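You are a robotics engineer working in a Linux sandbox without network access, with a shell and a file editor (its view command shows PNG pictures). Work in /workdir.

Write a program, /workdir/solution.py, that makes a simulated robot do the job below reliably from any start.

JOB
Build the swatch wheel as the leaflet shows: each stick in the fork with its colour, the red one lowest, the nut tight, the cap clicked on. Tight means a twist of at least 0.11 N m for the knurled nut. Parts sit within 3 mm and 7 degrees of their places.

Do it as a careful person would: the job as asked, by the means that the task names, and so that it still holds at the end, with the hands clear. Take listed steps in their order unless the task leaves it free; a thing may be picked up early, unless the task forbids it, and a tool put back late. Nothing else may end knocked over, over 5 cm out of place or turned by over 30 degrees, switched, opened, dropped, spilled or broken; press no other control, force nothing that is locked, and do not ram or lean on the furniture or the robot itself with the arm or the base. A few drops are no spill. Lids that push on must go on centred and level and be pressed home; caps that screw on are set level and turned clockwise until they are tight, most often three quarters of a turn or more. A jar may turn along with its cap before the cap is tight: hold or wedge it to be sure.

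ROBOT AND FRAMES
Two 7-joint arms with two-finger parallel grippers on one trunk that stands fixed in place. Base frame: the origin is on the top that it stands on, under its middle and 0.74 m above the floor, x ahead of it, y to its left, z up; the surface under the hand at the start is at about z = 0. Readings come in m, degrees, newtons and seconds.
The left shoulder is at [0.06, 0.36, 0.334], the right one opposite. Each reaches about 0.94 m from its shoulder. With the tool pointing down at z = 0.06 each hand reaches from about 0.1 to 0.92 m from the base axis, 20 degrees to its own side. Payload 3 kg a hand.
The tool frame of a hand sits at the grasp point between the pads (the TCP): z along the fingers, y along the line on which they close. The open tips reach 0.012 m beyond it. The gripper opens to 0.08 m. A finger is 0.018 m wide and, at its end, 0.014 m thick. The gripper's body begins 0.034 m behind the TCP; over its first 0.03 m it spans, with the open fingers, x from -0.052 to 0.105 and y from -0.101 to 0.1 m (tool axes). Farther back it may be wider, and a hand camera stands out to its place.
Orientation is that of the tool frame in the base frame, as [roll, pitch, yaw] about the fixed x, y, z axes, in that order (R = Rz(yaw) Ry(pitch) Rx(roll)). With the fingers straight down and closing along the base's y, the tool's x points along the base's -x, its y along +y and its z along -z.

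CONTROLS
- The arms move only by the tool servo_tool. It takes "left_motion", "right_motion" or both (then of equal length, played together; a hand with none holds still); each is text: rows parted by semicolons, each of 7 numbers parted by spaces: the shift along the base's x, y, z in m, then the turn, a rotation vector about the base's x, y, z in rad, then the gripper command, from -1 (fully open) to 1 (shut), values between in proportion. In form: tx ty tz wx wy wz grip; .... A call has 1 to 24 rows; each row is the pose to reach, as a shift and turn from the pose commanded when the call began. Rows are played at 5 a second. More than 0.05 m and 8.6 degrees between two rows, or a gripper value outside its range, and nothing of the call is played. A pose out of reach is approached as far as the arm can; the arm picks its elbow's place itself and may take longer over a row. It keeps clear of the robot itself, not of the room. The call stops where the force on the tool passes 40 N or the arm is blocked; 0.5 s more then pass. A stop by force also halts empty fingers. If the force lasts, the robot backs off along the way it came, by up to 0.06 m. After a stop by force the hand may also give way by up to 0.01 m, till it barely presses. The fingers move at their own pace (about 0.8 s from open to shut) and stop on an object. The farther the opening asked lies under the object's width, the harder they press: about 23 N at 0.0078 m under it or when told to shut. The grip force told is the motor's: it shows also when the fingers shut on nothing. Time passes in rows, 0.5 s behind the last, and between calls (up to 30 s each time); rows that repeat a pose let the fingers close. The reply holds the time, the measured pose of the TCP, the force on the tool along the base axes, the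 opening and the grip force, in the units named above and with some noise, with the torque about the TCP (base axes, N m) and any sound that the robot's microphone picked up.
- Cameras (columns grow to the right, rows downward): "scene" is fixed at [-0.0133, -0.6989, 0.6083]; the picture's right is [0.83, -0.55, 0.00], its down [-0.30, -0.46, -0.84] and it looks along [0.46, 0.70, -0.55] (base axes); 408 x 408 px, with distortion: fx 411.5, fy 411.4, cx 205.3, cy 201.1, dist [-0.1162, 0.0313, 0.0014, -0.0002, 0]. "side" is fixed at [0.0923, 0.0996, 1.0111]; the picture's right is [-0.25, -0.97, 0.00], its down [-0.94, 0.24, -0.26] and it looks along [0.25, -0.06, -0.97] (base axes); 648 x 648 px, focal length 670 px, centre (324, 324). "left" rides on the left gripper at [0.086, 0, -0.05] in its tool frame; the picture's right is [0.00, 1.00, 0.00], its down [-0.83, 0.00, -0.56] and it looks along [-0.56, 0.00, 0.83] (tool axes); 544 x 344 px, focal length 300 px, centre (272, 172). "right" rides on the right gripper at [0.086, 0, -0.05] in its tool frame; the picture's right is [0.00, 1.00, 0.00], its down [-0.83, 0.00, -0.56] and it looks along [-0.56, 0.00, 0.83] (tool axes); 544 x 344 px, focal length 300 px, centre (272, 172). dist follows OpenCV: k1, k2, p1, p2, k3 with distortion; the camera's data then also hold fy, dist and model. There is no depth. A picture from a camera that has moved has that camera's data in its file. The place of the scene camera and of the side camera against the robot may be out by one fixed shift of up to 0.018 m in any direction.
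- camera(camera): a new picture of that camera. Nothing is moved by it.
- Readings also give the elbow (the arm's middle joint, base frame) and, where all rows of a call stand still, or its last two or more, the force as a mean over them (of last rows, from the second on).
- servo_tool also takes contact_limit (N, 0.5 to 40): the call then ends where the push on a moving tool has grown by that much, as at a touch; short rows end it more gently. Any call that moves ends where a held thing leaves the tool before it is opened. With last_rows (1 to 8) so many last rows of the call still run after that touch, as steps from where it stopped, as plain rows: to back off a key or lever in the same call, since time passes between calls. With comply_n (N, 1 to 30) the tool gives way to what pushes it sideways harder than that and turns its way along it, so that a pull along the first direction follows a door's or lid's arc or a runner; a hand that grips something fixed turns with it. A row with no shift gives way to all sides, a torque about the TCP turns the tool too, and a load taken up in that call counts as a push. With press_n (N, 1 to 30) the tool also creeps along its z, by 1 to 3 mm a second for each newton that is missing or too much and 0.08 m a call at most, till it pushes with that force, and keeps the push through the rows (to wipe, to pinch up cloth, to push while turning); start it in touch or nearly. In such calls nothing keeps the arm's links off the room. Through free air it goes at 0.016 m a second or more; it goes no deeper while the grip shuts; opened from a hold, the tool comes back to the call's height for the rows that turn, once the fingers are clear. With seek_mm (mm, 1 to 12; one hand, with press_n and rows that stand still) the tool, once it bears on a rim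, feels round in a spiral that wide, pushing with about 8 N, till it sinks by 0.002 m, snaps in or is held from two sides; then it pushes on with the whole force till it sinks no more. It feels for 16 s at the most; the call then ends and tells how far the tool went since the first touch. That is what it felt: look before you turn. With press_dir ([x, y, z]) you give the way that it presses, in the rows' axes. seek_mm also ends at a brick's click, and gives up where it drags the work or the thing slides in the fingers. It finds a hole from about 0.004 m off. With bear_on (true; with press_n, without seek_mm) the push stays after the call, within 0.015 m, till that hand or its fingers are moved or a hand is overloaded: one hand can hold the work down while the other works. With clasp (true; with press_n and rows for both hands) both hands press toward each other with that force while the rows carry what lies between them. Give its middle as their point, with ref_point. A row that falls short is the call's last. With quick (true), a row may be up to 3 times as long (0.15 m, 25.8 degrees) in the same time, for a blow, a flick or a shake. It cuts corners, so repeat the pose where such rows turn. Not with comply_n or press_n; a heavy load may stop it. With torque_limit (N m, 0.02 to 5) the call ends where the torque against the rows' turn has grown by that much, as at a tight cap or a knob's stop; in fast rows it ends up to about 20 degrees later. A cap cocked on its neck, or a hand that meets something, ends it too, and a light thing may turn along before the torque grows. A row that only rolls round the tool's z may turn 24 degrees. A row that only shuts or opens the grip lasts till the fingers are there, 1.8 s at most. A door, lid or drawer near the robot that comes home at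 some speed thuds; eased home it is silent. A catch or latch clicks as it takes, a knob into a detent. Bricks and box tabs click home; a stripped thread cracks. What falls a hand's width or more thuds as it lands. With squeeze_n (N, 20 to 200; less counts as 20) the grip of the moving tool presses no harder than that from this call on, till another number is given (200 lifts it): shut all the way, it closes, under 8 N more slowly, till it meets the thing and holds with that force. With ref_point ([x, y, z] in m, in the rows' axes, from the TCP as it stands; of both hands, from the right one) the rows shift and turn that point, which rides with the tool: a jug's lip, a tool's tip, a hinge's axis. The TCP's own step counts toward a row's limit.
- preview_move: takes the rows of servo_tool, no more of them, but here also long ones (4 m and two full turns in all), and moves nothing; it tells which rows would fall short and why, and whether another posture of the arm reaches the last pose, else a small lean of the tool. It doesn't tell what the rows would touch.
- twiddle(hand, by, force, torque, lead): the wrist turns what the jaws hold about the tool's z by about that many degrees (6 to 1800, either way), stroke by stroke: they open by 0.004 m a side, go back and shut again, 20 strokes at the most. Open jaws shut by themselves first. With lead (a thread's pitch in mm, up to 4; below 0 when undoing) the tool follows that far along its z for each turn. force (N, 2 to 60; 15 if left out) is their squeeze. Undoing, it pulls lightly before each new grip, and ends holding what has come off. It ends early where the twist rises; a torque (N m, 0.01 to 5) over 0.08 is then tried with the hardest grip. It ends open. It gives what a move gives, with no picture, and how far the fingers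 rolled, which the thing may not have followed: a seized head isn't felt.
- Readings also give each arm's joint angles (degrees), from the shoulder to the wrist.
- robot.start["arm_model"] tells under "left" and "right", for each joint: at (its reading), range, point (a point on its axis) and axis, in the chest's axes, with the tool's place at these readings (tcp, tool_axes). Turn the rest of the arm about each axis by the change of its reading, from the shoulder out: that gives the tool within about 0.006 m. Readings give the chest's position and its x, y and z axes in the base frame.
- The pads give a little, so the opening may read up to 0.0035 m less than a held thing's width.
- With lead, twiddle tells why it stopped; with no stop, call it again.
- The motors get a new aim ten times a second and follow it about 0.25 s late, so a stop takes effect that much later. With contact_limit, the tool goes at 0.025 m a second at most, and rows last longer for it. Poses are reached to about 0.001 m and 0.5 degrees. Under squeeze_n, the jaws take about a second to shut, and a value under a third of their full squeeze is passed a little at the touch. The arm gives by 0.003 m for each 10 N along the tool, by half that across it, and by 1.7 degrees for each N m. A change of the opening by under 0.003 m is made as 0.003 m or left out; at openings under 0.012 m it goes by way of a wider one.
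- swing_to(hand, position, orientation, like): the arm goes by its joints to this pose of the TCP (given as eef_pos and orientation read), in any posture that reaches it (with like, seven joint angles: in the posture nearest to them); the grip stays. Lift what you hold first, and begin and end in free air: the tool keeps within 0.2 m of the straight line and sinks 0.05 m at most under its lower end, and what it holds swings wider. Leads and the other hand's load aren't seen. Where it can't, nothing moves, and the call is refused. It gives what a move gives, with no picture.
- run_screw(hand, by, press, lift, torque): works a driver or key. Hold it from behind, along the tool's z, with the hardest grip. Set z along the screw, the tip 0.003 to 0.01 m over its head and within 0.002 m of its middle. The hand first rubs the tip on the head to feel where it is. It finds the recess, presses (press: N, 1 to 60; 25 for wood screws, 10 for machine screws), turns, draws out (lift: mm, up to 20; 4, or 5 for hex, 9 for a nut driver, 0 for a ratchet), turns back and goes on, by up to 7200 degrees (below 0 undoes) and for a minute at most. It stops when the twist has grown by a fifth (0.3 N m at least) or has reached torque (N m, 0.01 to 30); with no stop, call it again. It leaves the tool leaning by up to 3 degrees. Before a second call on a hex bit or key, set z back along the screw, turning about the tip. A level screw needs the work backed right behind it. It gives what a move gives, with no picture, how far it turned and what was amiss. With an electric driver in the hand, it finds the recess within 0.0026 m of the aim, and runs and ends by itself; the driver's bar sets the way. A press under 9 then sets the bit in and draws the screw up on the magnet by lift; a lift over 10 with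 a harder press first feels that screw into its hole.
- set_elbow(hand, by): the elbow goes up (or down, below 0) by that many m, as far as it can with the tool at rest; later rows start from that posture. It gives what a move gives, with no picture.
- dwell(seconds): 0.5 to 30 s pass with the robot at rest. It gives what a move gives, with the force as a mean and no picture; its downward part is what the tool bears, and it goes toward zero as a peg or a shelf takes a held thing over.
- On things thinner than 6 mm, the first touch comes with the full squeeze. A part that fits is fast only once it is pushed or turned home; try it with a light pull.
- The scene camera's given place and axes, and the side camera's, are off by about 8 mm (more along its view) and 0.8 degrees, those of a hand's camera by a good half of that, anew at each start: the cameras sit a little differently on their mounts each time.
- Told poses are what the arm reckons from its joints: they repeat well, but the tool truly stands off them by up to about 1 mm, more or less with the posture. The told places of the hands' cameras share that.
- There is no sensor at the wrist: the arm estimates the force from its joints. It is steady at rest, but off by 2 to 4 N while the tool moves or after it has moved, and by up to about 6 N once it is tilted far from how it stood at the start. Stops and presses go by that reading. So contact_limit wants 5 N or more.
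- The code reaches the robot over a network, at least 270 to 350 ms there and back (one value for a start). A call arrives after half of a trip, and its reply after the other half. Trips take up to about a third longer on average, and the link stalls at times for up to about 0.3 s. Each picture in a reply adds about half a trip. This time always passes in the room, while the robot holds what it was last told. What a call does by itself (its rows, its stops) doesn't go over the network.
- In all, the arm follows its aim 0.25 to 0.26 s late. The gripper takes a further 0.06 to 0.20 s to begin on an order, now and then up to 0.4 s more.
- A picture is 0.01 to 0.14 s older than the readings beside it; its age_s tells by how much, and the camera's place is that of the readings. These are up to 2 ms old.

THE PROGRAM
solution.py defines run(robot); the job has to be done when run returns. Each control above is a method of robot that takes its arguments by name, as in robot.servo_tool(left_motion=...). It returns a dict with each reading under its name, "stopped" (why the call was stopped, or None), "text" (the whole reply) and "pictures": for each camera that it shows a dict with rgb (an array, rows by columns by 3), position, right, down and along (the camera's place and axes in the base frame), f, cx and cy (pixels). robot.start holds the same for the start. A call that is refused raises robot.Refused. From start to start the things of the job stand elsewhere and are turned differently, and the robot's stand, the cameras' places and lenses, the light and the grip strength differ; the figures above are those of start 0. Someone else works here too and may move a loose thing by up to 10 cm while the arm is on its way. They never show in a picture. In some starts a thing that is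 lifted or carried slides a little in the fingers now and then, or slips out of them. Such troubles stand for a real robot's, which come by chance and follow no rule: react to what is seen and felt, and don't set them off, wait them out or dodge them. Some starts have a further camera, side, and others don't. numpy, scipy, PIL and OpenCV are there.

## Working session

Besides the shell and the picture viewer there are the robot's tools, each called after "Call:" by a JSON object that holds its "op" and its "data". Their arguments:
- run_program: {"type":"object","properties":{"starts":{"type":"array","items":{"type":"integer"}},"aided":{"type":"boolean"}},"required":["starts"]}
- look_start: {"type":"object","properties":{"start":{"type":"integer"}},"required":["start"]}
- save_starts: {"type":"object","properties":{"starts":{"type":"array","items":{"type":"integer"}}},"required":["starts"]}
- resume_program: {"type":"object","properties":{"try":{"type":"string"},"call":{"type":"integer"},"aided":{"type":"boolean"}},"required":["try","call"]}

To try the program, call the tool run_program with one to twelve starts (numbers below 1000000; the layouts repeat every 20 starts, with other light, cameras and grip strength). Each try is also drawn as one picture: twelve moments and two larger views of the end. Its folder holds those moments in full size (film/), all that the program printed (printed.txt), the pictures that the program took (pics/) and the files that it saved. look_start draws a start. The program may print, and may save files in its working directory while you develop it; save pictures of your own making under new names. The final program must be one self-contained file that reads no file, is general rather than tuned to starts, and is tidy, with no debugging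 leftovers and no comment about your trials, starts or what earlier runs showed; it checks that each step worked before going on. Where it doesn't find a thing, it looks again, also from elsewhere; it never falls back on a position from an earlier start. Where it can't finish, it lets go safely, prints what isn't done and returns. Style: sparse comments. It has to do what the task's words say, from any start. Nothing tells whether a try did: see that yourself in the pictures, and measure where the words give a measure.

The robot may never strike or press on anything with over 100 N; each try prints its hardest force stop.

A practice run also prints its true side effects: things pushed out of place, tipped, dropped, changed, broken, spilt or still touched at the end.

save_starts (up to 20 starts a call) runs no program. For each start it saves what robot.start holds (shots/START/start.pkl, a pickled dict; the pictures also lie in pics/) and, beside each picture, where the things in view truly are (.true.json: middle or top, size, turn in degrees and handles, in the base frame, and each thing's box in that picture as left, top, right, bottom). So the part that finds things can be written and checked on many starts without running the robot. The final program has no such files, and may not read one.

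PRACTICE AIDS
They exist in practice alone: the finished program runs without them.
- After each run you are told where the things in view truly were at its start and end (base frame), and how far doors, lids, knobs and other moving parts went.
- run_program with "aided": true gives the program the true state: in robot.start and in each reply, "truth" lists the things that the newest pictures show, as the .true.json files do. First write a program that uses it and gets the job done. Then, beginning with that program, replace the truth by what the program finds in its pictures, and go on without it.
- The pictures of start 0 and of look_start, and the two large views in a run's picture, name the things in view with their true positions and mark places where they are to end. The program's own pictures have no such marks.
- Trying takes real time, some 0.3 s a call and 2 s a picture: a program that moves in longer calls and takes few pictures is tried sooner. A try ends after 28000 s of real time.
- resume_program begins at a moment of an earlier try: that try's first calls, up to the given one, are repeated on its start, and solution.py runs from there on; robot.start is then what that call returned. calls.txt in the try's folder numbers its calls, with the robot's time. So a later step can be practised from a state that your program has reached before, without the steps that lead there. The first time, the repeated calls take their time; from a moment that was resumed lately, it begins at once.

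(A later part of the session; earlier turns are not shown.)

View /workdir/view/a.png

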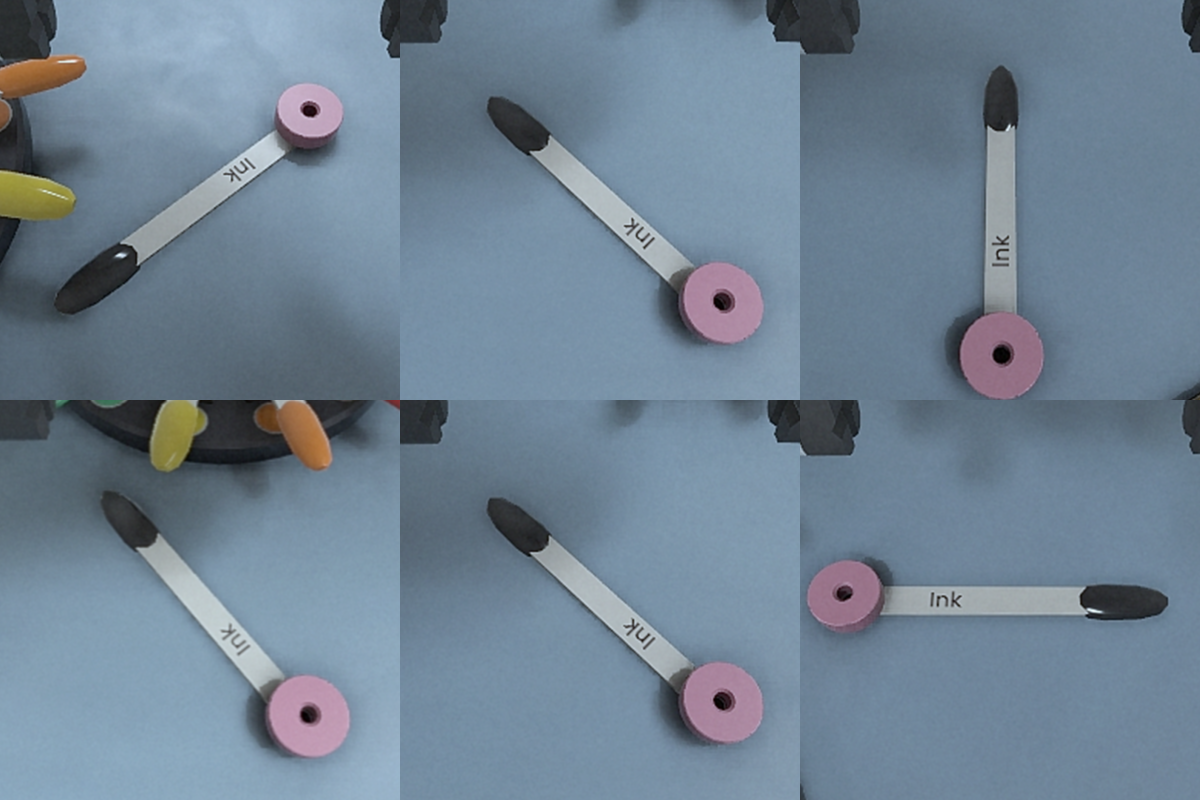

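```bash
cd /workdir; ls; ls dev src; wc -l src/*; wc -l dev/final_v13a.py; cat dev/build.sh
```

```text
__pycache__
dev
pics
runs
shots
solution.py
src
start0
view
dev:
ba1.pkl
ba1.py
build.sh
collect.py
data.py
dr.py
ed.py
endcheck.py
final_v11.py
final_v13a.py
final_v8.py
final_v9.py
geo.py
lib0.py
lib1.py
lint.py
mk.sh
mont.py
n1.py
n10.py
n11.py
n12.py
n13.py
n14.py
n2.py
n3.py
n4.py
n5.py
n6.py
n7.py
n8.py
n9.py
off.py
pm.py
q1.py
q2.py
q3.py
replay.py
seg.sh
showlog.py
sk.sh
soak.py
sr.py
src_v1
src_v10
src_v11
src_v12a
src_v12b
src_v2
src_v3
src_v4
src_v5
src_v6
src_v7
src_v8
src_v9
summ.py
t1.py
t10.py
t11.py
t12.py
t13.py
t14.py
t15.py
t16.py
t17.py
t18.py
t19.py
t2.py
t20.py
t21.py
t22.py
t23.py
t3.py
t30.py
t31.py
t32.py
t33.py
t34.py
t35.py
t36.py
t37.py
t38.py
t39.py
t4.py
t40.py
t41.py
t42.py
t43.py
t44.py
t45.py
t46.py
t47.py
t48.py
t49.py
t5.py
t50.py
t51.py
t52.py
t53.py
t54.py
t55.py
t56.py
t57.py
t58.py
t59.py
t6.py
t60.py
t61.py
t62.py
t7.py
t70.py
t71.py
t72.py
t73.py
t74.py
t75.py
t8.py
t9.py
tail.py
thr.py
votes.pkl
world.pkl
x1.py
x10.py
x11.py
x12.py
x13.py
x14.py
x2.py
x3.py
x4.py
x5.py
x6.py
x7.py
x8.py
x9.py

src:
1_head.py
2_view.py
3_things.py
4_strays.py
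5_arm.py
6_look.py
7_plan.py
8_job.py
   118 src/1_head.py
   180 src/2_view.py
   375 src/3_things.py
   174 src/4_strays.py
   415 src/5_arm.py
   395 src/6_look.py
   325 src/7_plan.py
   449 src/8_job.py
  2431 total
2399 dev/final_v13a.py
#!/bin/bash
# build.sh [final | RUN SNAPNAME]   (prints the try and call for resume_program)
cd /workdir
if [ "$1" = final ]; then cat src/[1-8]*.py | grep -vE '^\s*(dbg(_view)?|snap)\(' > solution.py
else cat src/[1-8]*.py $EXTRA > solution.py
  if [ -n "$1" ]; then D=$(ls -d /workdir/runs/$1* | head -1); echo "REPLAY = ('$D/log.pkl', '$2')" >> solution.py
    python3 -c "
import pickle,re
L=pickle.load(open('$D/log.pkl','rb')); n=L['snaps']['$2'][0]
print('$D'.split('/')[-1],'call',n-sum(isinstance(c[2],str) for c in L['calls'][:n]),'of',len(L['calls']),'calls.txt lines',len(open('$D/calls.txt').readlines()))"
  else echo "REPLAY = None" >> solution.py; fi
  cat dev/tail.py >> solution.py
fi
python3 -m py_compile solution.py && wc -l solution.py
```

```bash
cd /workdir; dev/build.sh final; cmp solution.py dev/final_v13a.py && echo same; python3 dev/lint.py; cat src/1_head.py src/8_job.py
```

```text
2399 solution.py
same
undefined set()
unused {'__init__', '_'} set()
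unknown attrs set()
long []
"""Builds the swatch wheel: collar, thirteen sticks, washer, nut and cap."""
import itertools
from collections import namedtuple
from functools import partial

import cv2
import numpy as np
from scipy.ndimage import gaussian_filter
from scipy.optimize import least_squares, linear_sum_assignment
from scipy.spatial.transform import Rotation

# Lengths are in m and angles in degrees. Poses are 4 x 4 matrices in the robot's base frame.
COLOURS = {
    'red': (.82, .20, .21), 'orange': (1.05, .58, .26), 'yellow': (1.01, .91, .27),
    'green': (.37, .77, .55), 'teal': (.19, .57, .61), 'blue': (.28, .46, .90),
    'purple': (.60, .39, .87), 'pink': (1.0, .61, .79), 'white': (1.0, 1.04, 1.06),
    'beige': (.89, .78, .61), 'brown': (.46, .32, .26), 'grey': (.46, .49, .54),
    'black': (.19, .19, .20)}
ORDER = list(COLOURS)
PARTS = ['collar'] + ORDER + ['washer', 'nut', 'cap']
TABLE_TINT = np.array([0.84, 1.02, 1.17])

PLATE_TOP, PLATE_R, DOT_CIRCLE, DOT_R = 0.0122, 0.0901, 0.078, 0.0088
PIN_TOP, FORK_R, FORK_STEP = 0.0793, 0.065, 360 / 13
STICK_T, STICK_W, RING_R, HOLE_R, TIP_END = 0.002, 0.0111, 0.007, 0.00315, 0.119
STICK_MIDDLE = (0.055, 0, 0)
TABLE_LEVEL, RACK_LEVEL, FIRST_LEVEL, RAILS = 0.001, 0.017, 0.025, (0.015, 0.079)
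PROFILES = {  # (radius, z) from the bottom up
    'collar': [(0.009, 0.0005), (0.009, 0.012)], 'washer': [(0.013, 0.0004), (0.013, 0.008)],
    'nut': [(0.0125, 0.0038), (0.0125, 0.012)], 'cap': [(0.0077, 0.0002), (0.0077, 0.0147), (0.004, 0.02)]}
RADIUS = {kind: profile[0][0] for kind, profile in PROFILES.items()}
HEIGHT = {kind: profile[-1][1] for kind, profile in PROFILES.items()}
HOME_LEVEL = {'collar': 0.012, 'washer': 0.0495, 'nut': 0.059, 'cap': 0.0723}
LET_GO_LEVEL = {'collar': 0.034, 'washer': 0.0505, 'nut': 0.0629, 'cap': 0.0723}
DOWN_LEVEL = {'collar': 0.015, 'washer': 0.056, 'nut': 0.0655, 'cap': 0.0757}  # any higher, it is stuck on the pin
BLOB_LEVEL = 0.009  # about the height at which a loose part shows
PITCH, STROKE = 0.0008, 140
TIGHT = 0.17  # N m: what the job asks, and a margin for the arm's own error
LEAFLET_W, LEAFLET_DEPTH, LEAFLET_H = 0.43, 0.14, 0.28
FINGER_TIP, EMPTY = 0.012, 0.0004


def shift(x=0.0, y=0.0, z=0.0):
    T = np.eye(4)
    T[:3, 3] = x, y, z
    return T


def spin(vector):
    T = np.eye(4)
    T[:3, :3] = cv2.Rodrigues(np.asarray(vector, float))[0]
    return T


def turn(axis, degrees):
    return spin(np.eye(3)['xyz'.index(axis)] * np.radians(degrees))


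def placed(point, yaw=0.0):
    return shift(*point) @ turn('z', yaw)


def pointing_down(lean=0.0):
    """Tool axes with the camera toward -x; a positive lean tips the hand toward +x."""
    return turn('y', 180 + lean)


def nudged(T, step):
    return T @ shift(*step[:3]) @ spin(step[3:6])


def rotvec(T):
    return Rotation.from_matrix(T[:3, :3]).as_rotvec()


def yaw_of(T):
    return np.degrees(np.arctan2(T[1, 0], T[0, 0]))


def apply(T, points):
    return np.asarray(points, float) @ T[:3, :3].T + T[:3, 3]


def lowest(T, points):
    return apply(T, points)[:, 2].min()


def length(v):
    return np.linalg.norm(v, axis=-1)


def apart(A, B):
    return float(length(A[:2, 3] - B[:2, 3]))


def wrap(degrees):
    return (degrees + 180) % 360 - 180


def grid(*axes):
    return np.array(list(itertools.product(*axes)), float)


def title(name):
    return name + ' stick' if name in COLOURS else name


inv = np.linalg.inv


class Trouble(Exception):
    """A step did not work out; it may be tried again."""


class Undone(Exception):
    """The step before this one has to be done again."""


Step = namedtuple('Step', 'title thing action tries needed')


class Job:
    def __init__(self, robot):
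        self.robot = robot
        self.room = Room([Arm(robot, 'left'), Arm(robot, 'right')])
        self.lookout, self.planner = Lookout(self.room), Planner(self.room)
        self.setbacks, self.last_grasp, self.at_pin, self.last_seen = 0, None, None, None
        self.shaken, self.refits_left = False, 16

    # Taking and letting go

    def take(self, name, plan):
        """Tells whether the thing lay face down."""
        def at_thing():
            return footing(name, room.loose[name]) @ grasp.pose

        room, arm, grasp = self.room, plan.arm, plan.grasp
        dbg('PLAN', name, arm.side, round(plan.cost, 2), 'lean', grasp.lean, grasp.pose[:3, 3] * 1e3, grasp.shallow, plan.pick, plan.place)
        self.last_grasp = name, arm, grasp.lean, at_thing()
        room.go(arm, above(at_thing()), plan.pick)
        arm.move(opening=grasp.opening, rest=2)
        view = arm.look()
        self.lookout.sight(view, name, 0.015)
        if name in COLOURS:
            self.lookout.check_colour(view, name)
        face_down = name in COLOURS and shows_its_back(view, room.loose[name])
        arm.go_on(above(at_thing(), 0.025))
        view = arm.look()
        self.lookout.sight(view, name, 0.006)
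        face_down |= name == 'nut' and shows_its_boss(view, room.loose[name])
        arm.go_on(at_thing() @ shift(z=-0.002 * grasp.shallow), step=0.003, contact_limit=8)
        if grasp.shallow:
            arm.touch(at_thing() @ shift(z=0.002), 0.0005)
        arm.move(opening=0.0)
        if not 0.48 * grasp.width < arm.width < grasp.width + 0.003:
            raise Trouble('the fingers missed the %s' % title(name))
        thing = room.loose.pop(name)
        arm.holds, arm.held, arm.grasp = name, inv(arm.pose) @ thing, grasp
        arm.held[1, 3] -= apply(arm.held, (grasp.pose[0, 3], 0, 0) if name in COLOURS else (0, 0, HEIGHT[name] / 2))[1]
        arm.move(shift(z=0.02) @ arm.aim, step=0.01, rest=0)
        arm.move(above(arm.aim, 0.08))
        self.check_held(arm)
        return face_down

    def check_held(self, arm):
        if arm.width < EMPTY:
            raise Trouble('the %s slipped out of the fingers' % title(arm.holds))

    def check_grip(self, arm):
        """Looks at how a thing sits in the fingers, before it goes on the pin."""
        self.check_held(arm)
        if self.lookout.sight_held(arm.look()) < 0.35 and self.setbacks < 2:
            raise Trouble('the %s is not in the fingers as it was' % title(arm.holds))

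    def carry(self, arm, T, joints=None):
        self.room.go(arm, T, joints)
        arm.move()
        self.check_held(arm)

    def release(self, arm, gap):
        arm.move(opening=arm.width + gap)
        arm.holds = None

    def set_down(self, arm, T, joints):
        name = arm.holds
        self.carry(arm, above(T), joints)
        arm.go_on(above(T, 0.015))
        arm.move(T, step=0.002, contact_limit=8)
        self.check_held(arm)
        self.lookout.note(name, at_rest(name, arm.pose @ arm.held))
        self.release(arm, 0.014)
        arm.move(above(arm.aim))

    def reach_in(self, name, plan):
        """Brings the fingers to just before their place at a thing that lies awkwardly. Gives that place."""
        arm, grasp = plan.arm, plan.grasp
        high, back, T = way_in(footing(name, self.room.loose[name]) @ grasp.pose)
        dbg('REACH', name, arm.side, round(plan.cost, 2), 'lean', grasp.lean, 'w', grasp.width, grasp.opening, (inv(self.room.loose[name]) @ T)[:3, 3] * 1e3, grasp.shallow, ((plan.way[0] if plan.way else plan.goal) - T)[:3, 3] * 1e3)
        self.last_grasp = name, arm, grasp.lean, T
        self.room.go(arm, high, plan.pick)
        arm.move(opening=grasp.opening, rest=4)
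        arm.go_on(back, step=0.005, contact_limit=8)
        arm.go_on(T @ shift(z=-0.004), step=0.003, contact_limit=8)
        return T

    def free(self, name, plan):
        """Slides a thing out from among others and lays it on the bare top."""
        room, arm, grasp = self.room, plan.arm, plan.grasp
        try:
            T = self.reach_in(name, plan)
            arm.touch(T @ shift(z=0.002 * grasp.shallow), 0.001)
            arm.move(opening=0.0)
            if not (EMPTY if name in COLOURS else 0.48 * grasp.width) < arm.width < grasp.width + 0.004:
                raise Trouble('the fingers missed the %s' % title(name))
            for pose in plan.way:
                arm.go_on(pose, step=0.003, contact_limit=10)
                if arm.width < EMPTY:
                    raise Trouble('the %s slipped out of the fingers' % title(name))
        except Trouble:
            arm.move(opening=grasp.opening)
            arm.back_out()
            raise
        arm.holds, arm.held, arm.grasp = name, inv(T) @ room.loose.pop(name), grasp
        arm.move(shift(z=0.03) @ arm.aim)
        self.set_down(arm, plan.goal, plan.place)
        self.lookout.search(name, middle_of(name, room.loose[name]))

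    def drag(self, name, plan):
        arm = plan.arm
        try:
            T = self.reach_in(name, plan)
            way = (plan.goal - T)[:3, 3]
            arm.move(shift(z=-0.004) @ T, step=0.001, contact_limit=6)
            arm.move(shift(*way) @ arm.aim, step=0.004, press_n=6, press_dir=[0, 0, -1])
        finally:
            arm.back_out()
        self.lookout.search(name, middle_of(name, self.room.loose[name]) + way)

    def turn_over(self, giver):
        """Passes a stick or the nut to the other hand, which takes it from the far side and lays it down."""
        def facing(arm, away, lean):
            return shift(0.42, away * arm.outward, 0.46) @ turn('z', 90 * arm.outward) @ pointing_down(lean)

        taker, back = self.room.other(giver), shift(z=-0.12)
        self.carry(giver, facing(giver, 0, 60))
        giver.go_on(facing(giver, 0, 90 + giver.grasp.lean / 2))
        self.check_held(giver)
        self.lookout.sight_held(giver.look())
        if giver.holds in COLOURS:
            grasp, turned = stick_grasp(0.075, 0), giver.held @ turn('x', 180)
        else:
            grasp = part_grasp(2 * RADIUS['nut'], 90 * taker.outward)
            turned = shift(*apply(giver.held, (0, 0, HEIGHT['nut'])))
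        T = giver.pose @ turned @ grasp.pose
        self.room.go(taker, facing(taker, 0.14, 60), alone=False)
        taker.go_on(T @ back, opening=grasp.width + 0.018)
        if not taker.move(T, step=0.01, contact_limit=10):
            taker.move(opening=0.0)
        if 0.48 * grasp.width < taker.width < grasp.width + 0.01:
            taker.holds, taker.held, taker.grasp = giver.holds, inv(grasp.pose), grasp
        self.release(giver if taker.holds else taker, 0.014)
        for arm in (giver, taker):
            arm.move(arm.aim @ back)
        self.empty_hands()

    def make_ready(self, name):
        """Frees a thing, moves it or stands it up, until there is a plan to fit it. Gives that plan."""
        room, planner, moved = self.room, self.planner, False
        if name not in room.loose:
            self.lookout.search(name, room.base[:3, 3])
        for _ in range(8):
            if name in room.astray:
                self.get_out(name)
                continue
            if name in self.lookout.doubted:
                self.lookout.examine(name)
            lies = name in PROFILES and not is_upright(room.loose[name])
            plan = planner.standing(name) if lies else planner.fitting(name)
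            move = None if plan and (plan.cost < 5 or moved) else planner.moving(name)
            if move and (not plan or move.cost + 3 < plan.cost):
                plan, moved = move, True
            elif plan and not lies:
                return plan
            if plan:
                self.take(name, plan)
                self.set_down(plan.arm, plan.goal, plan.place)
            else:
                self.lookout.search(name, middle_of(name, room.loose[name]))
                room.astray.add(name)
        raise Trouble('the %s cannot be laid ready' % title(name))

    def get_out(self, name):
        for choose, do in ((self.planner.freeing, self.free), (self.planner.dragging, self.drag)):
            plan = choose(name)
            if plan:
                return do(name, plan)
        raise Trouble('the %s cannot be reached' % title(name))

    # Onto the pin

    def fit(self, name, turns=0):
        plan = self.make_ready(name)
        if self.shaken and self.refits_left and name != 'cap':
            self.check_wheel(PARTS[PARTS.index(name) - 1])
        arm = plan.arm
        if self.take(name, plan) and turns < 2:
            self.turn_over(arm)
            return self.fit(name, turns + 1)
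        self.at_pin = name
        if name in COLOURS:
            self.thread_stick(ORDER.index(name), plan)
        else:
            self.thread_part(name, plan)
        self.release(arm, 0.006 if name in COLOURS else 0.008)
        arm.move(shift(z=0.125 - arm.aim[2, 3]) @ arm.aim)
        if not self.is_in_place(name, arm.look()):
            raise Trouble('the %s is not in its place' % title(name))

    def check_wheel(self, last):
        """What falls on the wheel can throw things off it. Then it is taken down as far as these."""
        room = self.room
        if self.lookout.sticks_out() or (last == 'washer' and not self.is_found_in_place(last, room.base[:3, 3])):
            room.on_pin.pop(last, None)
            room.stack -= last in COLOURS
            self.refits_left -= 1
            raise Undone('the %s has to go on again' % title(last))
        self.shaken = False

    def check_forks(self):
        out = self.lookout.sticks_out()
        if out:
            raise Trouble('not in their forks: %s' % ', '.join(out))

    def is_in_place(self, name, view):
        """Checks a thing that was let go at the pin, and notes how it sits there."""
        room = self.room
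        if name in COLOURS:
            k = ORDER.index(name)
            score, best = fork_scores(view, k, self.lookout.sight_base(view, [room.base @ seat(k)]))
            room.stack += int(score > max(0.55, best - 0.05))
            return room.stack > k
        height = self.lookout.height_on_pin(name, view)
        room.on_pin.pop(name, None)
        if height is not None and height > DOWN_LEVEL[name]:
            self.lookout.note(name, room.base @ shift(z=height), astray=True)
        elif height is not None:
            room.loose.pop(name, None)
            room.on_pin[name] = height
        return name in room.on_pin

    def is_found_in_place(self, name, point):
        """Looks for a thing that has been at the pin: there first, then round a point."""
        room = self.room
        room.loose.pop(name, None)
        if name in PROFILES:
            for view in self.lookout.views_of(room.base[:3, 3] + (0, 0, 0.04), 0.2, 2, 10):
                if self.is_in_place(name, view):
                    return True
        if name not in room.loose:
            self.lookout.search(name, point)
        if name in COLOURS and is_seated(room.loose[name], room.stack, room.base):
            room.loose.pop(name)
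            room.stack += 1
        return name not in room.loose

    def thread_stick(self, k, plan):
        def over_pin(z, ahead):
            return base @ placed((0, 0, z), fork_yaw(k)) @ shift(ahead) @ inv(arm.held)

        room, arm = self.room, plan.arm
        self.carry(arm, threading_poses(room.base, k, arm.held)[0], plan.place)
        eye = apply(inv(arm.held), arm.mount[:3, 3])
        pin_in_sight = max(0.0, 0.045 + 0.07 * eye[0] / eye[2])
        for attempt, offset in enumerate((0, 0, 0.0009, -0.0009, 0.0016, -0.0016)):
            view = arm.look()
            self.lookout.sight_held(view)
            base = self.lookout.sight_base(view, [arm.pose @ arm.held])
            hand = hand_body(threading_poses(base, k, arm.held)[1], 0.016)
            if room.clearance(arm, hand, room.other(arm).home_body, arm.holds) < -0.004:
                raise Trouble('the %s has tipped in the fingers' % title(arm.holds))
            arm.go_on(over_pin(PIN_TOP + 0.007, pin_in_sight), rest=2)
            self.check_grip(arm)
            arm.go_on(over_pin(PIN_TOP + 0.003, offset))
            dbg('hover', (inv(base) @ arm.pose @ arm.held)[:3, 3] * 1e3)
            stopped = arm.move(over_pin(PIN_TOP - 0.013, offset), step=0.0015, contact_limit=6)
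            self.check_held(arm)
            if not stopped and self.lookout.ring_is_down(arm.look(), 0.08 + 0.05 * attempt):
                arm.move(threading_poses(base, k, arm.held)[1], step=0.003, contact_limit=8)
                return
            arm.go_on(shift(z=0.115 - (arm.aim @ arm.held)[2, 3]) @ arm.aim)
        raise Trouble('the %s does not go on the pin' % title(arm.holds))

    def thread_part(self, kind, plan):
        def at(z):
            return hub @ shift(z=z) @ inv(arm.held)

        def is_on():
            self.check_held(arm)
            return (inv(hub) @ arm.pose @ arm.held)[2, 3] < PIN_TOP - 0.004

        arm = plan.arm
        arm.held = shift(*arm.held[:3, 3]) @ inv(pointing_down(plan.grasp.lean))
        self.carry(arm, plan.goal, plan.place)
        for each in self.room.arms:
            each.heard_click = False
        for attempt in range(4):
            view = arm.look()
            base = self.lookout.sight_base(view)
            self.lookout.sight_held(view)
            hub = base @ turn('z', yaw_of(plan.goal) + 180 - yaw_of(base))
            arm.go_on(at(PIN_TOP + 0.005), rest=2)
            self.check_grip(arm)
            arm.go_on(at(PIN_TOP + 0.002))
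            arm.move(at(PIN_TOP - 0.005), step=0.001, contact_limit=6)
            if attempt and not is_on():
                arm.move(press_n=5, press_dir=[0, 0, -1], seek_mm=1 + attempt, rest=4)
            dbg('entry', (inv(hub) @ arm.pose @ arm.held)[:3, 3] * 1e3)
            if is_on():
                break
            arm.go_on(at(0.11))
        else:
            raise Trouble('the %s does not go on the pin' % kind)
        for _ in range(3):
            before = arm.aim[2, 3]
            if not arm.move(at(LET_GO_LEVEL[kind]), step=0.002, contact_limit=8) or before - arm.aim[2, 3] < 0.001:
                break
        dbg('down', (inv(hub) @ arm.pose @ arm.held)[:3, 3] * 1e3)

    # Fastening

    def hand_to_hub(self, kind):
        """Brings an open hand over a part on the pin. Gives the arm, the tool's axes and the part's height."""
        for arm in (self.room.last, self.room.other(self.room.last)):
            found = self.planner.over_hub(kind, arm, 0)
            if found:
                self.room.go(arm, *found[1:])
                arm.move(opening=2 * RADIUS[kind] + 0.008, rest=2)
                return arm, turn('z', yaw_of(arm.aim) + 180) @ pointing_down(), self.height_of(kind, arm)
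        raise Trouble('the hub is out of reach')

    def height_of(self, kind, arm):
        height = self.lookout.height_on_pin(kind, arm.look())
        if height is None or height > DOWN_LEVEL[kind]:
            raise Trouble('the %s is not down on the pin' % kind)
        self.room.on_pin[kind] = height
        return height

    def tighten_nut(self):
        """Stroke by stroke, centring the hand anew each time, as the base is loose."""
        def at_nut():
            return shift(*self.room.base[:2, 3], height + FINGER_TIP + 0.002) @ axes

        arm, axes, height = self.hand_to_hub('nut')
        stops = strokes_at_home = 0
        for _ in range(45):
            arm.go_on(at_nut(), step=0.01)
            degrees = (height - HOME_LEVEL['nut']) / PITCH * 360 - 60
            stops = stops + 1 if arm.twiddle(np.clip(degrees, 50, STROKE)) else 0
            arm.go_on(at_nut(), rest=2)
            height = self.height_of('nut', arm)
            short = height - HOME_LEVEL['nut']
            strokes_at_home += short < 0.0004
            if (stops >= 2 and short < 0.0007 * (stops - 1)) or strokes_at_home > 10:
                arm.move(shift(z=0.05) @ arm.aim)
                return
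            if stops == 5:
                break
        raise Trouble('the nut does not screw down tight')

    def press_cap(self):
        """With the shut fingers, ever harder, until it clicks."""
        def clicked():
            return any(each.heard_click for each in self.room.arms)

        arm, axes, height = self.hand_to_hub('cap')
        top = shift(*self.room.base[:2, 3], height + HEIGHT['cap'] + FINGER_TIP) @ axes
        for force, step in ((24, 0.001), (37, 0.001), (40, 0.005)):
            if not clicked():
                arm.go_on(shift(z=0.004) @ top, opening=0.0, rest=4)
                arm.move(shift(z=-0.0005) @ top, contact_limit=6)
                arm.move(shift(z=-0.019) @ top, step=step, contact_limit=force)
                dbg('press', force, clicked())
        arm.go_on(shift(z=0.02) @ top, opening=0.03, rest=2)
        if self.height_of('cap', arm) > HOME_LEVEL['cap'] + 0.0007 and not clicked():
            raise Trouble('the cap has not clicked on')

    # The whole job

    def empty_hands(self):
        for arm in self.room.arms:
            if arm.opening == 0:
                arm.move(rest=3)
            if arm.holds and arm.width > EMPTY:
                arm.rise()
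                choose = partial(self.planner.setting_down, arm.holds, arm, arm.held, arm.grasp)
                place = choose() or choose(anywhere=True)
                if not place:
                    raise Trouble('there is no free place for the %s' % title(arm.holds))
                self.set_down(arm, *place[1:])
            elif arm.opening == 0:
                self.release(arm, 0.01)

    def recover(self, name):
        """Empties the hands and finds the thing again. Tells whether it has come to its place after all."""
        room = self.room
        if room.last.holds or self.setbacks == 1:
            self.last_seen = room.last.pose[:3, 3] * (1, 1, 0)
        if self.last_grasp:
            self.planner.failures.append(self.last_grasp)
        if 'base' in self.lookout.doubted:
            self.lookout.seek_base()
        self.empty_hands()
        if name is None:
            return False
        point = middle_of(name, room.loose[name]) if name in room.loose else self.last_seen
        self.shaken = True
        if name == self.at_pin:
            return self.is_found_in_place(name, point)
        self.lookout.search(name, point)
        return False

    def finish(self):
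        self.empty_hands()
        for arm in self.room.arms:
            self.room.park(arm)

    def attempt(self, step):
        self.last_grasp = None
        for self.setbacks in range(step.tries):
            try:
                if not (self.setbacks and self.recover(step.thing)):
                    step.action()
                return True
            except (Trouble, self.robot.Refused) as trouble:
                print('Setback:', trouble)
        return False

    def steps(self):
        """Things that are hard to take are laid ready first, while there is room round the wheel."""
        yield Step('find the things', None, self.lookout.survey, 3, True)
        for name in PARTS:
            yield Step('lay the %s ready' % title(name), name, partial(self.make_ready, name), 3, False)
        for name in PARTS:
            yield Step('fit the %s' % title(name), name, partial(self.fit, name), 10, True)
            if name == 'nut':
                yield Step('tighten the nut', None, self.tighten_nut, 3, True)
        yield Step('click the cap on', None, self.press_cap, 3, True)
        yield Step('see all sticks in their forks', None, self.check_forks, 2, True)

    def build(self):
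        steps, done = list(self.steps()), 0
        while done < len(steps):
            try:
                if not self.attempt(steps[done]) and steps[done].needed:
                    break
                done += 1
            except Undone as undone:
                print('Setback:', undone)
                done -= 1
        left = [step.title for step in steps[done:] if step.needed]
        if not self.attempt(Step('clear the hands', None, self.finish, 3, True)):
            left.append('clear the hands')
        print('Not done: %s.' % ', '.join(left) if left else 'The swatch wheel is built.')


def run(robot):
    Job(robot).build()
```

```bash
cd /workdir; cat src/6_look.py
```

```text
VANTAGES = [(0.33, 0.33, 30), (0.30, 0.05, 30), (0.22, 0.22, 40), (0.42, 0.36, 22), (0.25, 0.42, 36), (0.42, 0.1, 22)]
CALIBRATION_VIEWS = [(0, 29, 0.36, 0), (0, 29, 0.2, 0.04), (-20, 0, 0.18, 0), (-90, 10, 0.19, 0), (-170, 0, 0.18, 0),
                     (-190, 20, 0.22, -0.04), (-190, 20, 0.38, 0.08)]
SURE = 0.52  # the share of its outline by which a stray thing counts as found


class Lookout:
    """Finds things with the hands' cameras and notes their places in the room."""

    def __init__(self, room):
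        self.room, self.arms = room, room.arms
        self.doubted = set()  # what has to be looked at again before its pose is used

    def view_from(self, arm, eye, yaw, lean):
        """A list with the view from there, or an empty one if the arm cannot get there."""
        T = turn('z', yaw) @ pointing_down(lean)
        try:
            self.room.go(arm, shift(*(eye - apply(T, arm.mount[:3, 3]))) @ T)
        except Trouble:
            dbg('view left out')
            return []
        arm.move(opening=None if arm.holds else 0.08)
        return [arm.look()]

    def overviews(self, vantages=VANTAGES):
        for (x, y, lean), arm in itertools.product(vantages, self.arms):
            yield from self.view_from(arm, np.array([x, y * arm.outward, 0.5]), 0, lean)

    def views_of(self, point, height, count, best_lean=28):
        """Views of a point from several sides, from about this height."""
        options, sides = [], []
        for arm, yaw, lean in itertools.product(self.arms, range(0, 360, 45), (28, 10, 45)):
            T = turn('z', yaw) @ pointing_down(lean)
            axis = (T @ arm.mount)[:3, 2]
            eye = point + axis * (height - point[2]) / axis[2]
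            found = self.room.reach(arm, [shift(*(eye - apply(T, arm.mount[:3, 3]))) @ T], 0.08)
            if found and found[1] < 3 and not self.hidden(point, eye):
                cost = found[1] + abs(lean - best_lean) / 30 + 0.3 * (arm is not self.room.last)
                options.append((cost, arm, eye, yaw, lean))
        for cost, arm, eye, yaw, lean in sorted(options, key=lambda o: o[0]):
            if len(sides) < count and (cost < 2 or not sides) and all(abs(wrap(yaw - side)) > 60 for side in sides):
                for view in self.view_from(arm, eye, yaw, lean):
                    sides.append(yaw)
                    yield view

    def hidden(self, point, eye):
        return self.room.leaflet is not None and self.room.leaflet_gap(np.linspace(point, eye, 60)).min() < 0.008

    def survey(self):
        room = self.room
        for arm in self.arms:
            if arm.aim[2, 3] < 0.39:
                arm.move(shift(-0.03, 0, 0.39 - arm.aim[2, 3]) @ arm.aim)
        views, more = [], self.overviews()
        for view in more:
            if not any(v.arm is view.arm for v in views):
                cast = np.median(view.rgb.reshape(-1, 3), 0) / TABLE_TINT
                view.arm.gains = (cast.mean() / cast).astype(np.float32)
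            views.append(view)
            bases = [b for b in map(find_base, views[::-1]) if b is not None] if len(views) >= 4 else []
            if bases:
                break
        else:
            raise Trouble('the base is nowhere to be seen')
        room.base = placed((*bases[0][:2, 3], 0), yaw_of(bases[0]))
        room.leaflet = find_leaflet(views, room.base)
        near = [view for arm in self.arms[::-1] for view in self.calibrate(arm, views)]
        room.leaflet = find_leaflet(views, room.base)
        dbg('leaflet', room.leaflet[:3, 3], yaw_of(room.leaflet))
        self.take_stock(views, near, more)

    def take_stock(self, views, near, more):
        """Finds the sticks and the parts in the overviews, with more of them while any is missing."""
        def add(new):
            sightings.extend((length(v.eye - T[:3, 3]), T, colour) for v in new for T, colour in find_sticks(v))
            return self.name_sticks(sightings)

        sightings = []
        far = add(views)
        self.name_parts(views + near)
        while len(self.room.loose) < len(PARTS):
            view = next(more, None)
            if view is None:
                break
            views.append(view)
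            far = add([view])
            self.name_parts(views + near)
        for _ in range(3):
            if len(far):
                far = add(self.views_of(far[length(far - far[0]) < 0.21].mean(0), 0.28, 1))
        dbg('found', len(far), *['%s %s' % (c, (T[:3, 3] * 1e3).round()) for c, T in self.room.loose.items()])

    def calibrate(self, arm, far_views):
        """Works out where the camera truly sits on the hand, from views of the base. Gives the new ones."""
        told = arm.mount

        def misses(x):
            rows = [x[:3] / 0.01, x[3:6] / 0.015, x[8:9] / 0.0002]
            for tool, base in seen:
                error = inv(placed(x[6:9], x[9])) @ tool @ nudged(told, x) @ base
                far = length(base[:3, 3]) ** 2
                rows += [error[:3, 3] / (0.0003 + far * np.array([0.003, 0.003, 0.008])),
                         rotvec(error) / (0.015, 0.015, 0.003)]
            return np.concatenate(rows)

        def close_views():
            for yaw, lean, height, aside in CALIBRATION_VIEWS:
                behind = height * np.tan(np.radians(29 - lean))
                eye = apply(placed(self.room.base[:3, 3], yaw * arm.outward), (-behind, aside * arm.outward, height))
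                for view in self.view_from(arm, eye, yaw * arm.outward, lean):
                    taken.append(view)
                    yield view

        def adjust():
            fit = least_squares(misses, np.r_[np.zeros(6), self.room.base[:3, 3], yaw_of(self.room.base)],
                                loss='soft_l1', x_scale=[0.001] * 9 + [0.1])
            arm.mount, self.room.base = nudged(told, fit.x), placed((*fit.x[6:8], 0), fit.x[9])
            dbg('calibration', arm.side, fit.x[:9] * 1e3, abs(fit.fun[7:]).reshape(-1, 6).max(1)) if len(seen) > 5 else 0
            return abs(fit.fun[7:]).reshape(-1, 6).max(1)

        for attempt in range(3):
            seen, taken, arm.mount = [], [], told
            for view in itertools.chain([v for v in far_views if v.arm is arm], close_views()):
                base = find_base(view)
                if base is None and seen:
                    base, share = find_base_near(view, self.room.base, loose=True)
                    base = base if share > 0.7 else None
                if base is not None:
                    seen.append((view.tool, inv(view.camera) @ base))
                    adjust()
            for _ in range(min(attempt + 2, len(seen) - 4)):
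                errors = adjust()
                if errors.max() < 8:
                    arm.finger_margin = 6
                    return taken
                del seen[errors.argmax()]
            far_views = []
            self.seek_base()
        raise Trouble('the %s camera could not be calibrated' % arm.side)

    def seek_base(self):
        room = self.room
        for view in self.overviews(VANTAGES[1:] + VANTAGES[:1]):
            base = find_base(view)
            if base is None and room.stack:
                base, share = find_base_near(view, room.base, room.seats, reach=0.105)
                base = base if share > 0.7 else None
            if base is not None:
                room.base = placed((*base[:2, 3], 0), yaw_of(base))
                self.doubted.discard('base')
                return
        raise Trouble('the base is nowhere to be seen')

    def name_sticks(self, sightings):
        """Gives each stick in the racks the colour that fits it best. Tells which were seen from afar only."""
        room, groups = self.room, []
        for distance, stick, colour in sorted(sightings, key=lambda s: s[0]):
            middle = apply(stick, STICK_MIDDLE)
            same = [group for group in groups if length(apply(group[1], STICK_MIDDLE) - middle) < 0.014]
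            if same:
                np.minimum(same[0][2], colour_gaps(colour), out=same[0][2])
            elif not self.behind_leaflet(stick[:3, 3]):
                groups.append((distance, stick, np.minimum(colour_gaps(colour), 0.6)))
        groups = [group for group in groups
                  if any(0.02 < apart(group[1], T) < 0.07 and group[1][:3, 0] @ T[:3, 0] > 0.99 for _, T, _ in groups)]
        room.racks = [stick for _, stick, _ in groups]
        room.loose = {name: T for name, T in room.loose.items() if name in PROFILES}
        gaps = np.reshape([group[2] for group in groups], (-1, len(ORDER)))
        room.loose.update({ORDER[j]: room.racks[i] for i, j in zip(*linear_sum_assignment(gaps)) if gaps[i, j] < 0.45})
        return np.array([apply(stick, STICK_MIDDLE) for distance, stick, _ in groups if distance > 0.36])

    def behind_leaflet(self, point):
        if self.room.leaflet is None:
            return False
        x, y, _ = apply(inv(self.room.leaflet), point)
        return x > -0.005 and abs(y) < LEAFLET_W / 2 + 0.005

    def beside_robot(self, P):
        stands = np.min([length(P[..., :2] - arm.shoulder[:2]) for arm in self.arms], 0)
        return (length(P[..., :2]) > 0.05) & (stands > 0.088)

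    def on_bare_top(self, view, point):
        room, line = self.room, np.linspace(point, view.eye, 120)
        low = line - (0, 0, 0.006)
        gap = np.min([room.wheel_gap(line), room.sticks_gap(low, room.loose_sticks()) - 0.002, room.racks_gap(low)])
        return gap > 0.003 and -0.05 < point[0] < 0.72 and self.beside_robot(point) and not self.hidden(point, view.eye)

    def parts_in(self, views, kinds):
        """For each kind, where such a part may lie on the bare top: (quality, pose), the likeliest first."""
        found = [f for view in views for f in find_parts(view, partial(self.on_bare_top, view))]
        others = [middle_of(kind, T) for kind, T in self.room.loose.items() if kind in PROFILES and kind not in kinds]
        parts = {kind: [] for kind in kinds}
        for kind, ranked in parts.items():
            same = [(quality, T, middle_of(kind, T)) for quality, T, k in found if k == kind and quality > 0.45]
            votes = [quality + sum(q ** 2 for q, _, Q in same if length(P - Q) < 0.01) for quality, _, P in same]
            taken = list(others)
            for quality, T, P in (same[i] for i in np.argsort(votes)[::-1]):
                if all(length(P - Q) > 0.014 for Q in taken):
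                    ranked.append((quality, T))
                    taken.append(P)
        return parts

    def name_parts(self, views, kinds=tuple(PROFILES)):
        for kind, ranked in self.parts_in(views, kinds).items():
            if ranked:
                self.note(kind, ranked[0][1])

    def note(self, name, T, astray=False):
        self.room.loose[name] = T
        self.room.astray.discard(name)
        self.doubted.discard(name)
        if astray:
            self.room.astray.add(name)
        elif name == 'cap' or (name in PROFILES and not is_upright(T)):
            self.doubted.add(name)

    def places(self):
        """Points wherever a thing may have come to lie."""
        low = np.mgrid[-0.04:0.75:0.003, -0.64:0.64:0.003, 0.001:0.025:0.003].reshape(3, -1).T
        high = np.mgrid[-0.17:0.17:0.003, -0.17:0.17:0.003, 0.025:0.085:0.003].reshape(3, -1).T
        return np.vstack([low[self.beside_robot(low)], high + self.room.base[:3, 3]])

    def likeliest(self, name, views, places):
        scene, leaflet = self.room.scene(name), self.room.leaflet_face()
        clues = [Clues(view, name, scene, leaflet) for view in views]
        return improve(clues, name, guesses(clues, name, places))

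    def has_colour(self, colour, views, stick):
        k, tints = ORDER.index(colour), [tip_colour(view, stick) for view in views]
        gaps = [colour_gaps(tint) for tint in tints if tint is not None]
        dbg('colour', np.array([(g[k], g[self.room.stack:].min()) for g in gaps]).ravel())
        return not gaps or any(g[k] < min(0.45, g[self.room.stack:].min() + 0.05) for g in gaps)

    def near_views(self, point, views):
        return list(self.views_of(point, 0.16, 3, 10)) + [view for view in views if length(view.eye - point) < 0.35]

    def spot_on_top(self, name, views):
        """Looks for a part on the bare top, and at doubtful ones from near by. Yields (share met, pose)."""
        for quality, T in self.parts_in(views, [name])[name][:3] if name in PROFILES else []:
            dbg('blob', name, middle_of(name, T) * 1e3, quality)
            if self.room.is_by_wheel(name, T):
                yield min(quality, SURE), T
            elif quality > 0.62:
                yield quality, T
            elif near := self.near_views(middle_of(name, T), views):
                dbg('checked', settle(near, name, T)[1])
                yield settle(near, name, T)[::-1]

    def spot(self, name, views):
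        """Looks for a thing in any pose and on any ground, and then at it from near by. Yields (share met, pose)."""
        room, places = self.room, self.places()
        for view in [v for v in views if length(v.project(room.base[:3, 3]) - v.centre) < 80 and v.eye[2] < 0.3][:1]:
            self.sight_base(view)
        for _ in range(3):
            guess, score = self.likeliest(name, views, places)
            middle = middle_of(name, guess)
            dbg('guess', name, middle * 1e3, score)
            if score < 25:
                return
            near = self.near_views(middle, views)
            if len(near) > 1:
                guess, score = self.likeliest(name, near, places[length(places - middle) < 0.07])
                T, share = settle(near, name, guess)
                dbg('spot', name, (inv(room.base) @ T)[:3, 3] * 1e3, T[:3, 0], T[:3, 2], score, share)
                if score > 50 and (name in PROFILES or self.has_colour(name, near, T)):
                    yield share, T
            for point in apply(guess, points_of(name)):
                places = places[length(places - point) > 0.012]

    def search(self, name, point=None):
        """Looks for a thing round a point, then all over. A poor match counts only where there is no other."""
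        room, best = self.room, (0.34, None)
        room.loose.pop(name, None)
        rounds = [self.overviews(VANTAGES[i:i + 2]) for i in range(0, len(VANTAGES), 2)]
        for views in filter(None, map(list, ([] if point is None else [self.views_of(point, 0.25, 4, 10)]) + rounds)):
            for found in itertools.chain(self.spot_on_top(name, views), self.spot(name, views)):
                best = max(best, found, key=lambda b: b[0])
                if best[0] > SURE:
                    break
            if best[0] > SURE:
                break
        if best[1] is None:
            raise Trouble('the %s is nowhere to be seen' % title(name))
        plain = plainly_resting(name, best[1])
        self.note(name, best[1] if plain is None else plain, plain is None or room.is_by_wheel(name, best[1]))

    def examine(self, kind):
        """Settles how a part rests, from close views of several sides."""
        views = list(self.views_of(middle_of(kind, self.room.loose[kind]), 0.14, 3))
        self.name_parts(views, [kind])
        point, level = middle_of(kind, self.room.loose[kind]), footing(kind, self.room.loose[kind])[2, 3]
        stances = stances_of(kind, point, level * (level > 0.003))
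        guesses = [T for view in views for _, T in locate_part(view, kind, stances)]
        fits = [[locate_part(view, kind, [T])[0] for view in views] for T in guesses]
        best = max(fits, key=lambda each: sum(q + upright_bonus(kind, T) for q, T in each), default=[(0, None)])
        quality, T = max(best, key=lambda f: f[0])
        dbg('examine', kind, T is None or (T[:3, 3] * 1e3, T[:3, 2]), np.array([np.mean([q for q, _ in f]) for f in fits]))
        if quality < 0.35:
            raise Trouble('the %s is not where it was' % kind)
        self.room.loose[kind] = T
        self.doubted.discard(kind)

    def sight_base(self, view, sticks=()):
        """The base as this picture shows it, behind the placed sticks and these."""
        room = self.room
        sticks = room.seats + [inv(room.base) @ T for T in sticks]
        spread, yaw = (0.003, 0.003, 0.001, 0.03, 0.03, 0.12), yaw_of(room.base)
        base, share = fit_outline([view], partial(base_outline, sticks=sticks), room.base, spread, (5, 3, 2, 1.5))
        if share < 0.75:
            moved, moved_share = find_base_near(view, room.base, sticks)
            dbg('base moved?', share, moved_share)
            if moved_share > share + 0.12:
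                base, share, yaw = moved, moved_share, yaw_of(moved)
        dbg('base', base[:3, 3] * 1e3, np.degrees(rotvec(inv(room.base) @ base)), share)
        if share < 0.5:
            self.doubted.add('base')
            raise Trouble('the base is not where it was')
        room.base = placed((*base[:2, 3], 0), yaw)
        return base

    def sight(self, view, name, reach):
        """Checks that a loose thing is within reach of where it was, and refines its pose."""
        guess = self.room.loose[name]
        if name in COLOURS:
            T, share = fit_outline([view], stick_outline, guess, (0.003, 0.003, 0.0005, 0.2, 0.2, 2), (8, 5, 3, 2, 1.5))
            dbg('stick', name, (inv(guess) @ T)[:3, 3] * 1e3, share, tip_colour(view, T))
        else:
            share, T = locate_part(view, name, [guess], reach)[0]
            dbg('part', name, T[:3, 3] * 1e3, (T - guess)[:3, 3] * 1e3, share)
        if share < (0.45 if name in COLOURS else 0.35):
            raise Trouble('the %s is not where it was' % title(name))
        self.room.loose[name] = T

    def check_colour(self, view, colour):
        room, tint = self.room, tip_colour(view, self.room.loose[colour])
        if tint is not None and room.loose[colour][2, 3] > RACK_LEVEL / 2:
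            gaps = dict(zip(ORDER[room.stack:], colour_gaps(tint)[room.stack:]))
            seen = min(gaps, key=gaps.get)
            if gaps[colour] > gaps[seen] + 0.1:
                room.loose[seen] = room.loose.pop(colour)
                raise Trouble('the stick that was taken for %s is %s' % (colour, seen))

    def height_on_pin(self, kind, view):
        height, share = part_on_pin(view, kind, self.sight_base(view))
        dbg('on pin', kind, height * 1e3, share)
        return height if share > 0.45 and height > HOME_LEVEL[kind] - 0.003 else None

    def sticks_out(self):
        """Those of the placed sticks that no view shows in their forks."""
        room, out = self.room, range(self.room.stack)
        views = self.views_of(room.base[:3, 3] + (0, 0, 0.04), 0.24, 3, 10)
        while out and (view := next(views, None)):
            base = self.sight_base(view)
            dbg('forks', np.array([fork_scores(view, k, base, 0.04)[0] for k in out]))
            out = [k for k in out if fork_scores(view, k, base, 0.04)[0] < 0.45]
        return [ORDER[k] for k in out]

    def ring_is_down(self, view, doubt):
        """Whether the held stick's ring has come down with the hand, rather than being held up by the pin."""
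        stick, pivot = view.tool @ view.arm.held, inv(view.arm.held)[0, 3]
        changes = grid(np.r_[-2:4, 10:30], np.arange(-3, 4) * 0.001)
        poses = [stick @ shift(pivot) @ turn('y', angle) @ shift(slide - pivot) for angle, slide in changes]
        outline = ring_outline(view.eye_in(stick))
        scores = outline_scores(view, outline[length(outline[:, :2]) > 0.004], poses)
        dbg('tipped', changes[scores.argmax()] * (1, 1e3), scores[changes[:, 0] < 4].max(), scores[changes[:, 0] > 4].max())
        return scores[changes[:, 0] < 4].max() > scores.max() - doubt

    def sight_held(self, view):
        """Updates the pose of what the hand holds, as it may have slid or tipped. Gives the share met."""
        arm = view.arm
        name, guess = arm.holds, view.tool @ arm.held
        if name in COLOURS:
            outline_from, pads = ring_outline, apply(arm.held, (inv(arm.held)[0, 3], 0, 0))
            firm, free = (0.0003, 0.001, 0.0002, 0.5, 0.3, 1), (0.003, 0.001, 0.002, 1, 3, 1)
            slides = grid(np.arange(-20, 21) * 0.001, (-0.002, 0, 0.002), np.arange(-24, 25, 1.5))
        else:
            outline_from, pads = partial(part_outline, name), middle_of(name, arm.held)
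            firm, free = (0.0003, 0.0005, 0.0002, 0.1, 0.2, 0.01), (0.002, 0.0005, 0.002, 0.3, 5, 0.01)
            slides = grid(np.arange(-14, 15) * 0.0006, np.arange(-3, 8) * 0.001, np.arange(-24, 25, 6))
        outline = outline_from(view.eye_in(guess))
        outline = outline[view.colours(apply(guess, outline[:, :3]))[1]]
        poses = [view.tool @ shift(*(pads + (x, 0, z))) @ turn('y', a) @ shift(*-pads) @ arm.held for x, z, a in slides]
        scores = outline_scores(view, outline, poses) - 0.05 * length(slides / (0.02, 0.008, 24))
        kept, kept_share = fit_outline([view], outline_from, guess, firm)
        moved, moved_share = fit_outline([view], outline_from, poses[scores.argmax()], free)
        before, after = (view.project(apply(T, outline[:, :3])) for T in (guess, moved))
        pixels = abs(after - before)[:, 1].mean()
        slid = moved_share > max(0.55, kept_share + (-0.05 if pixels > 2.5 else 0.18))
        dbg('held', name, *[v for U, s in ((kept, kept_share), (moved, moved_share)) for v in ((inv(guess) @ U)[:3, 3] * 1e3, np.degrees(rotvec(inv(guess) @ U)), s)], pixels, 'SLID' * int(slid))
        T, share = (moved, moved_share) if slid else (kept, kept_share)
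        if share > 0.35:
            arm.held = inv(view.tool) @ T
        return share
```

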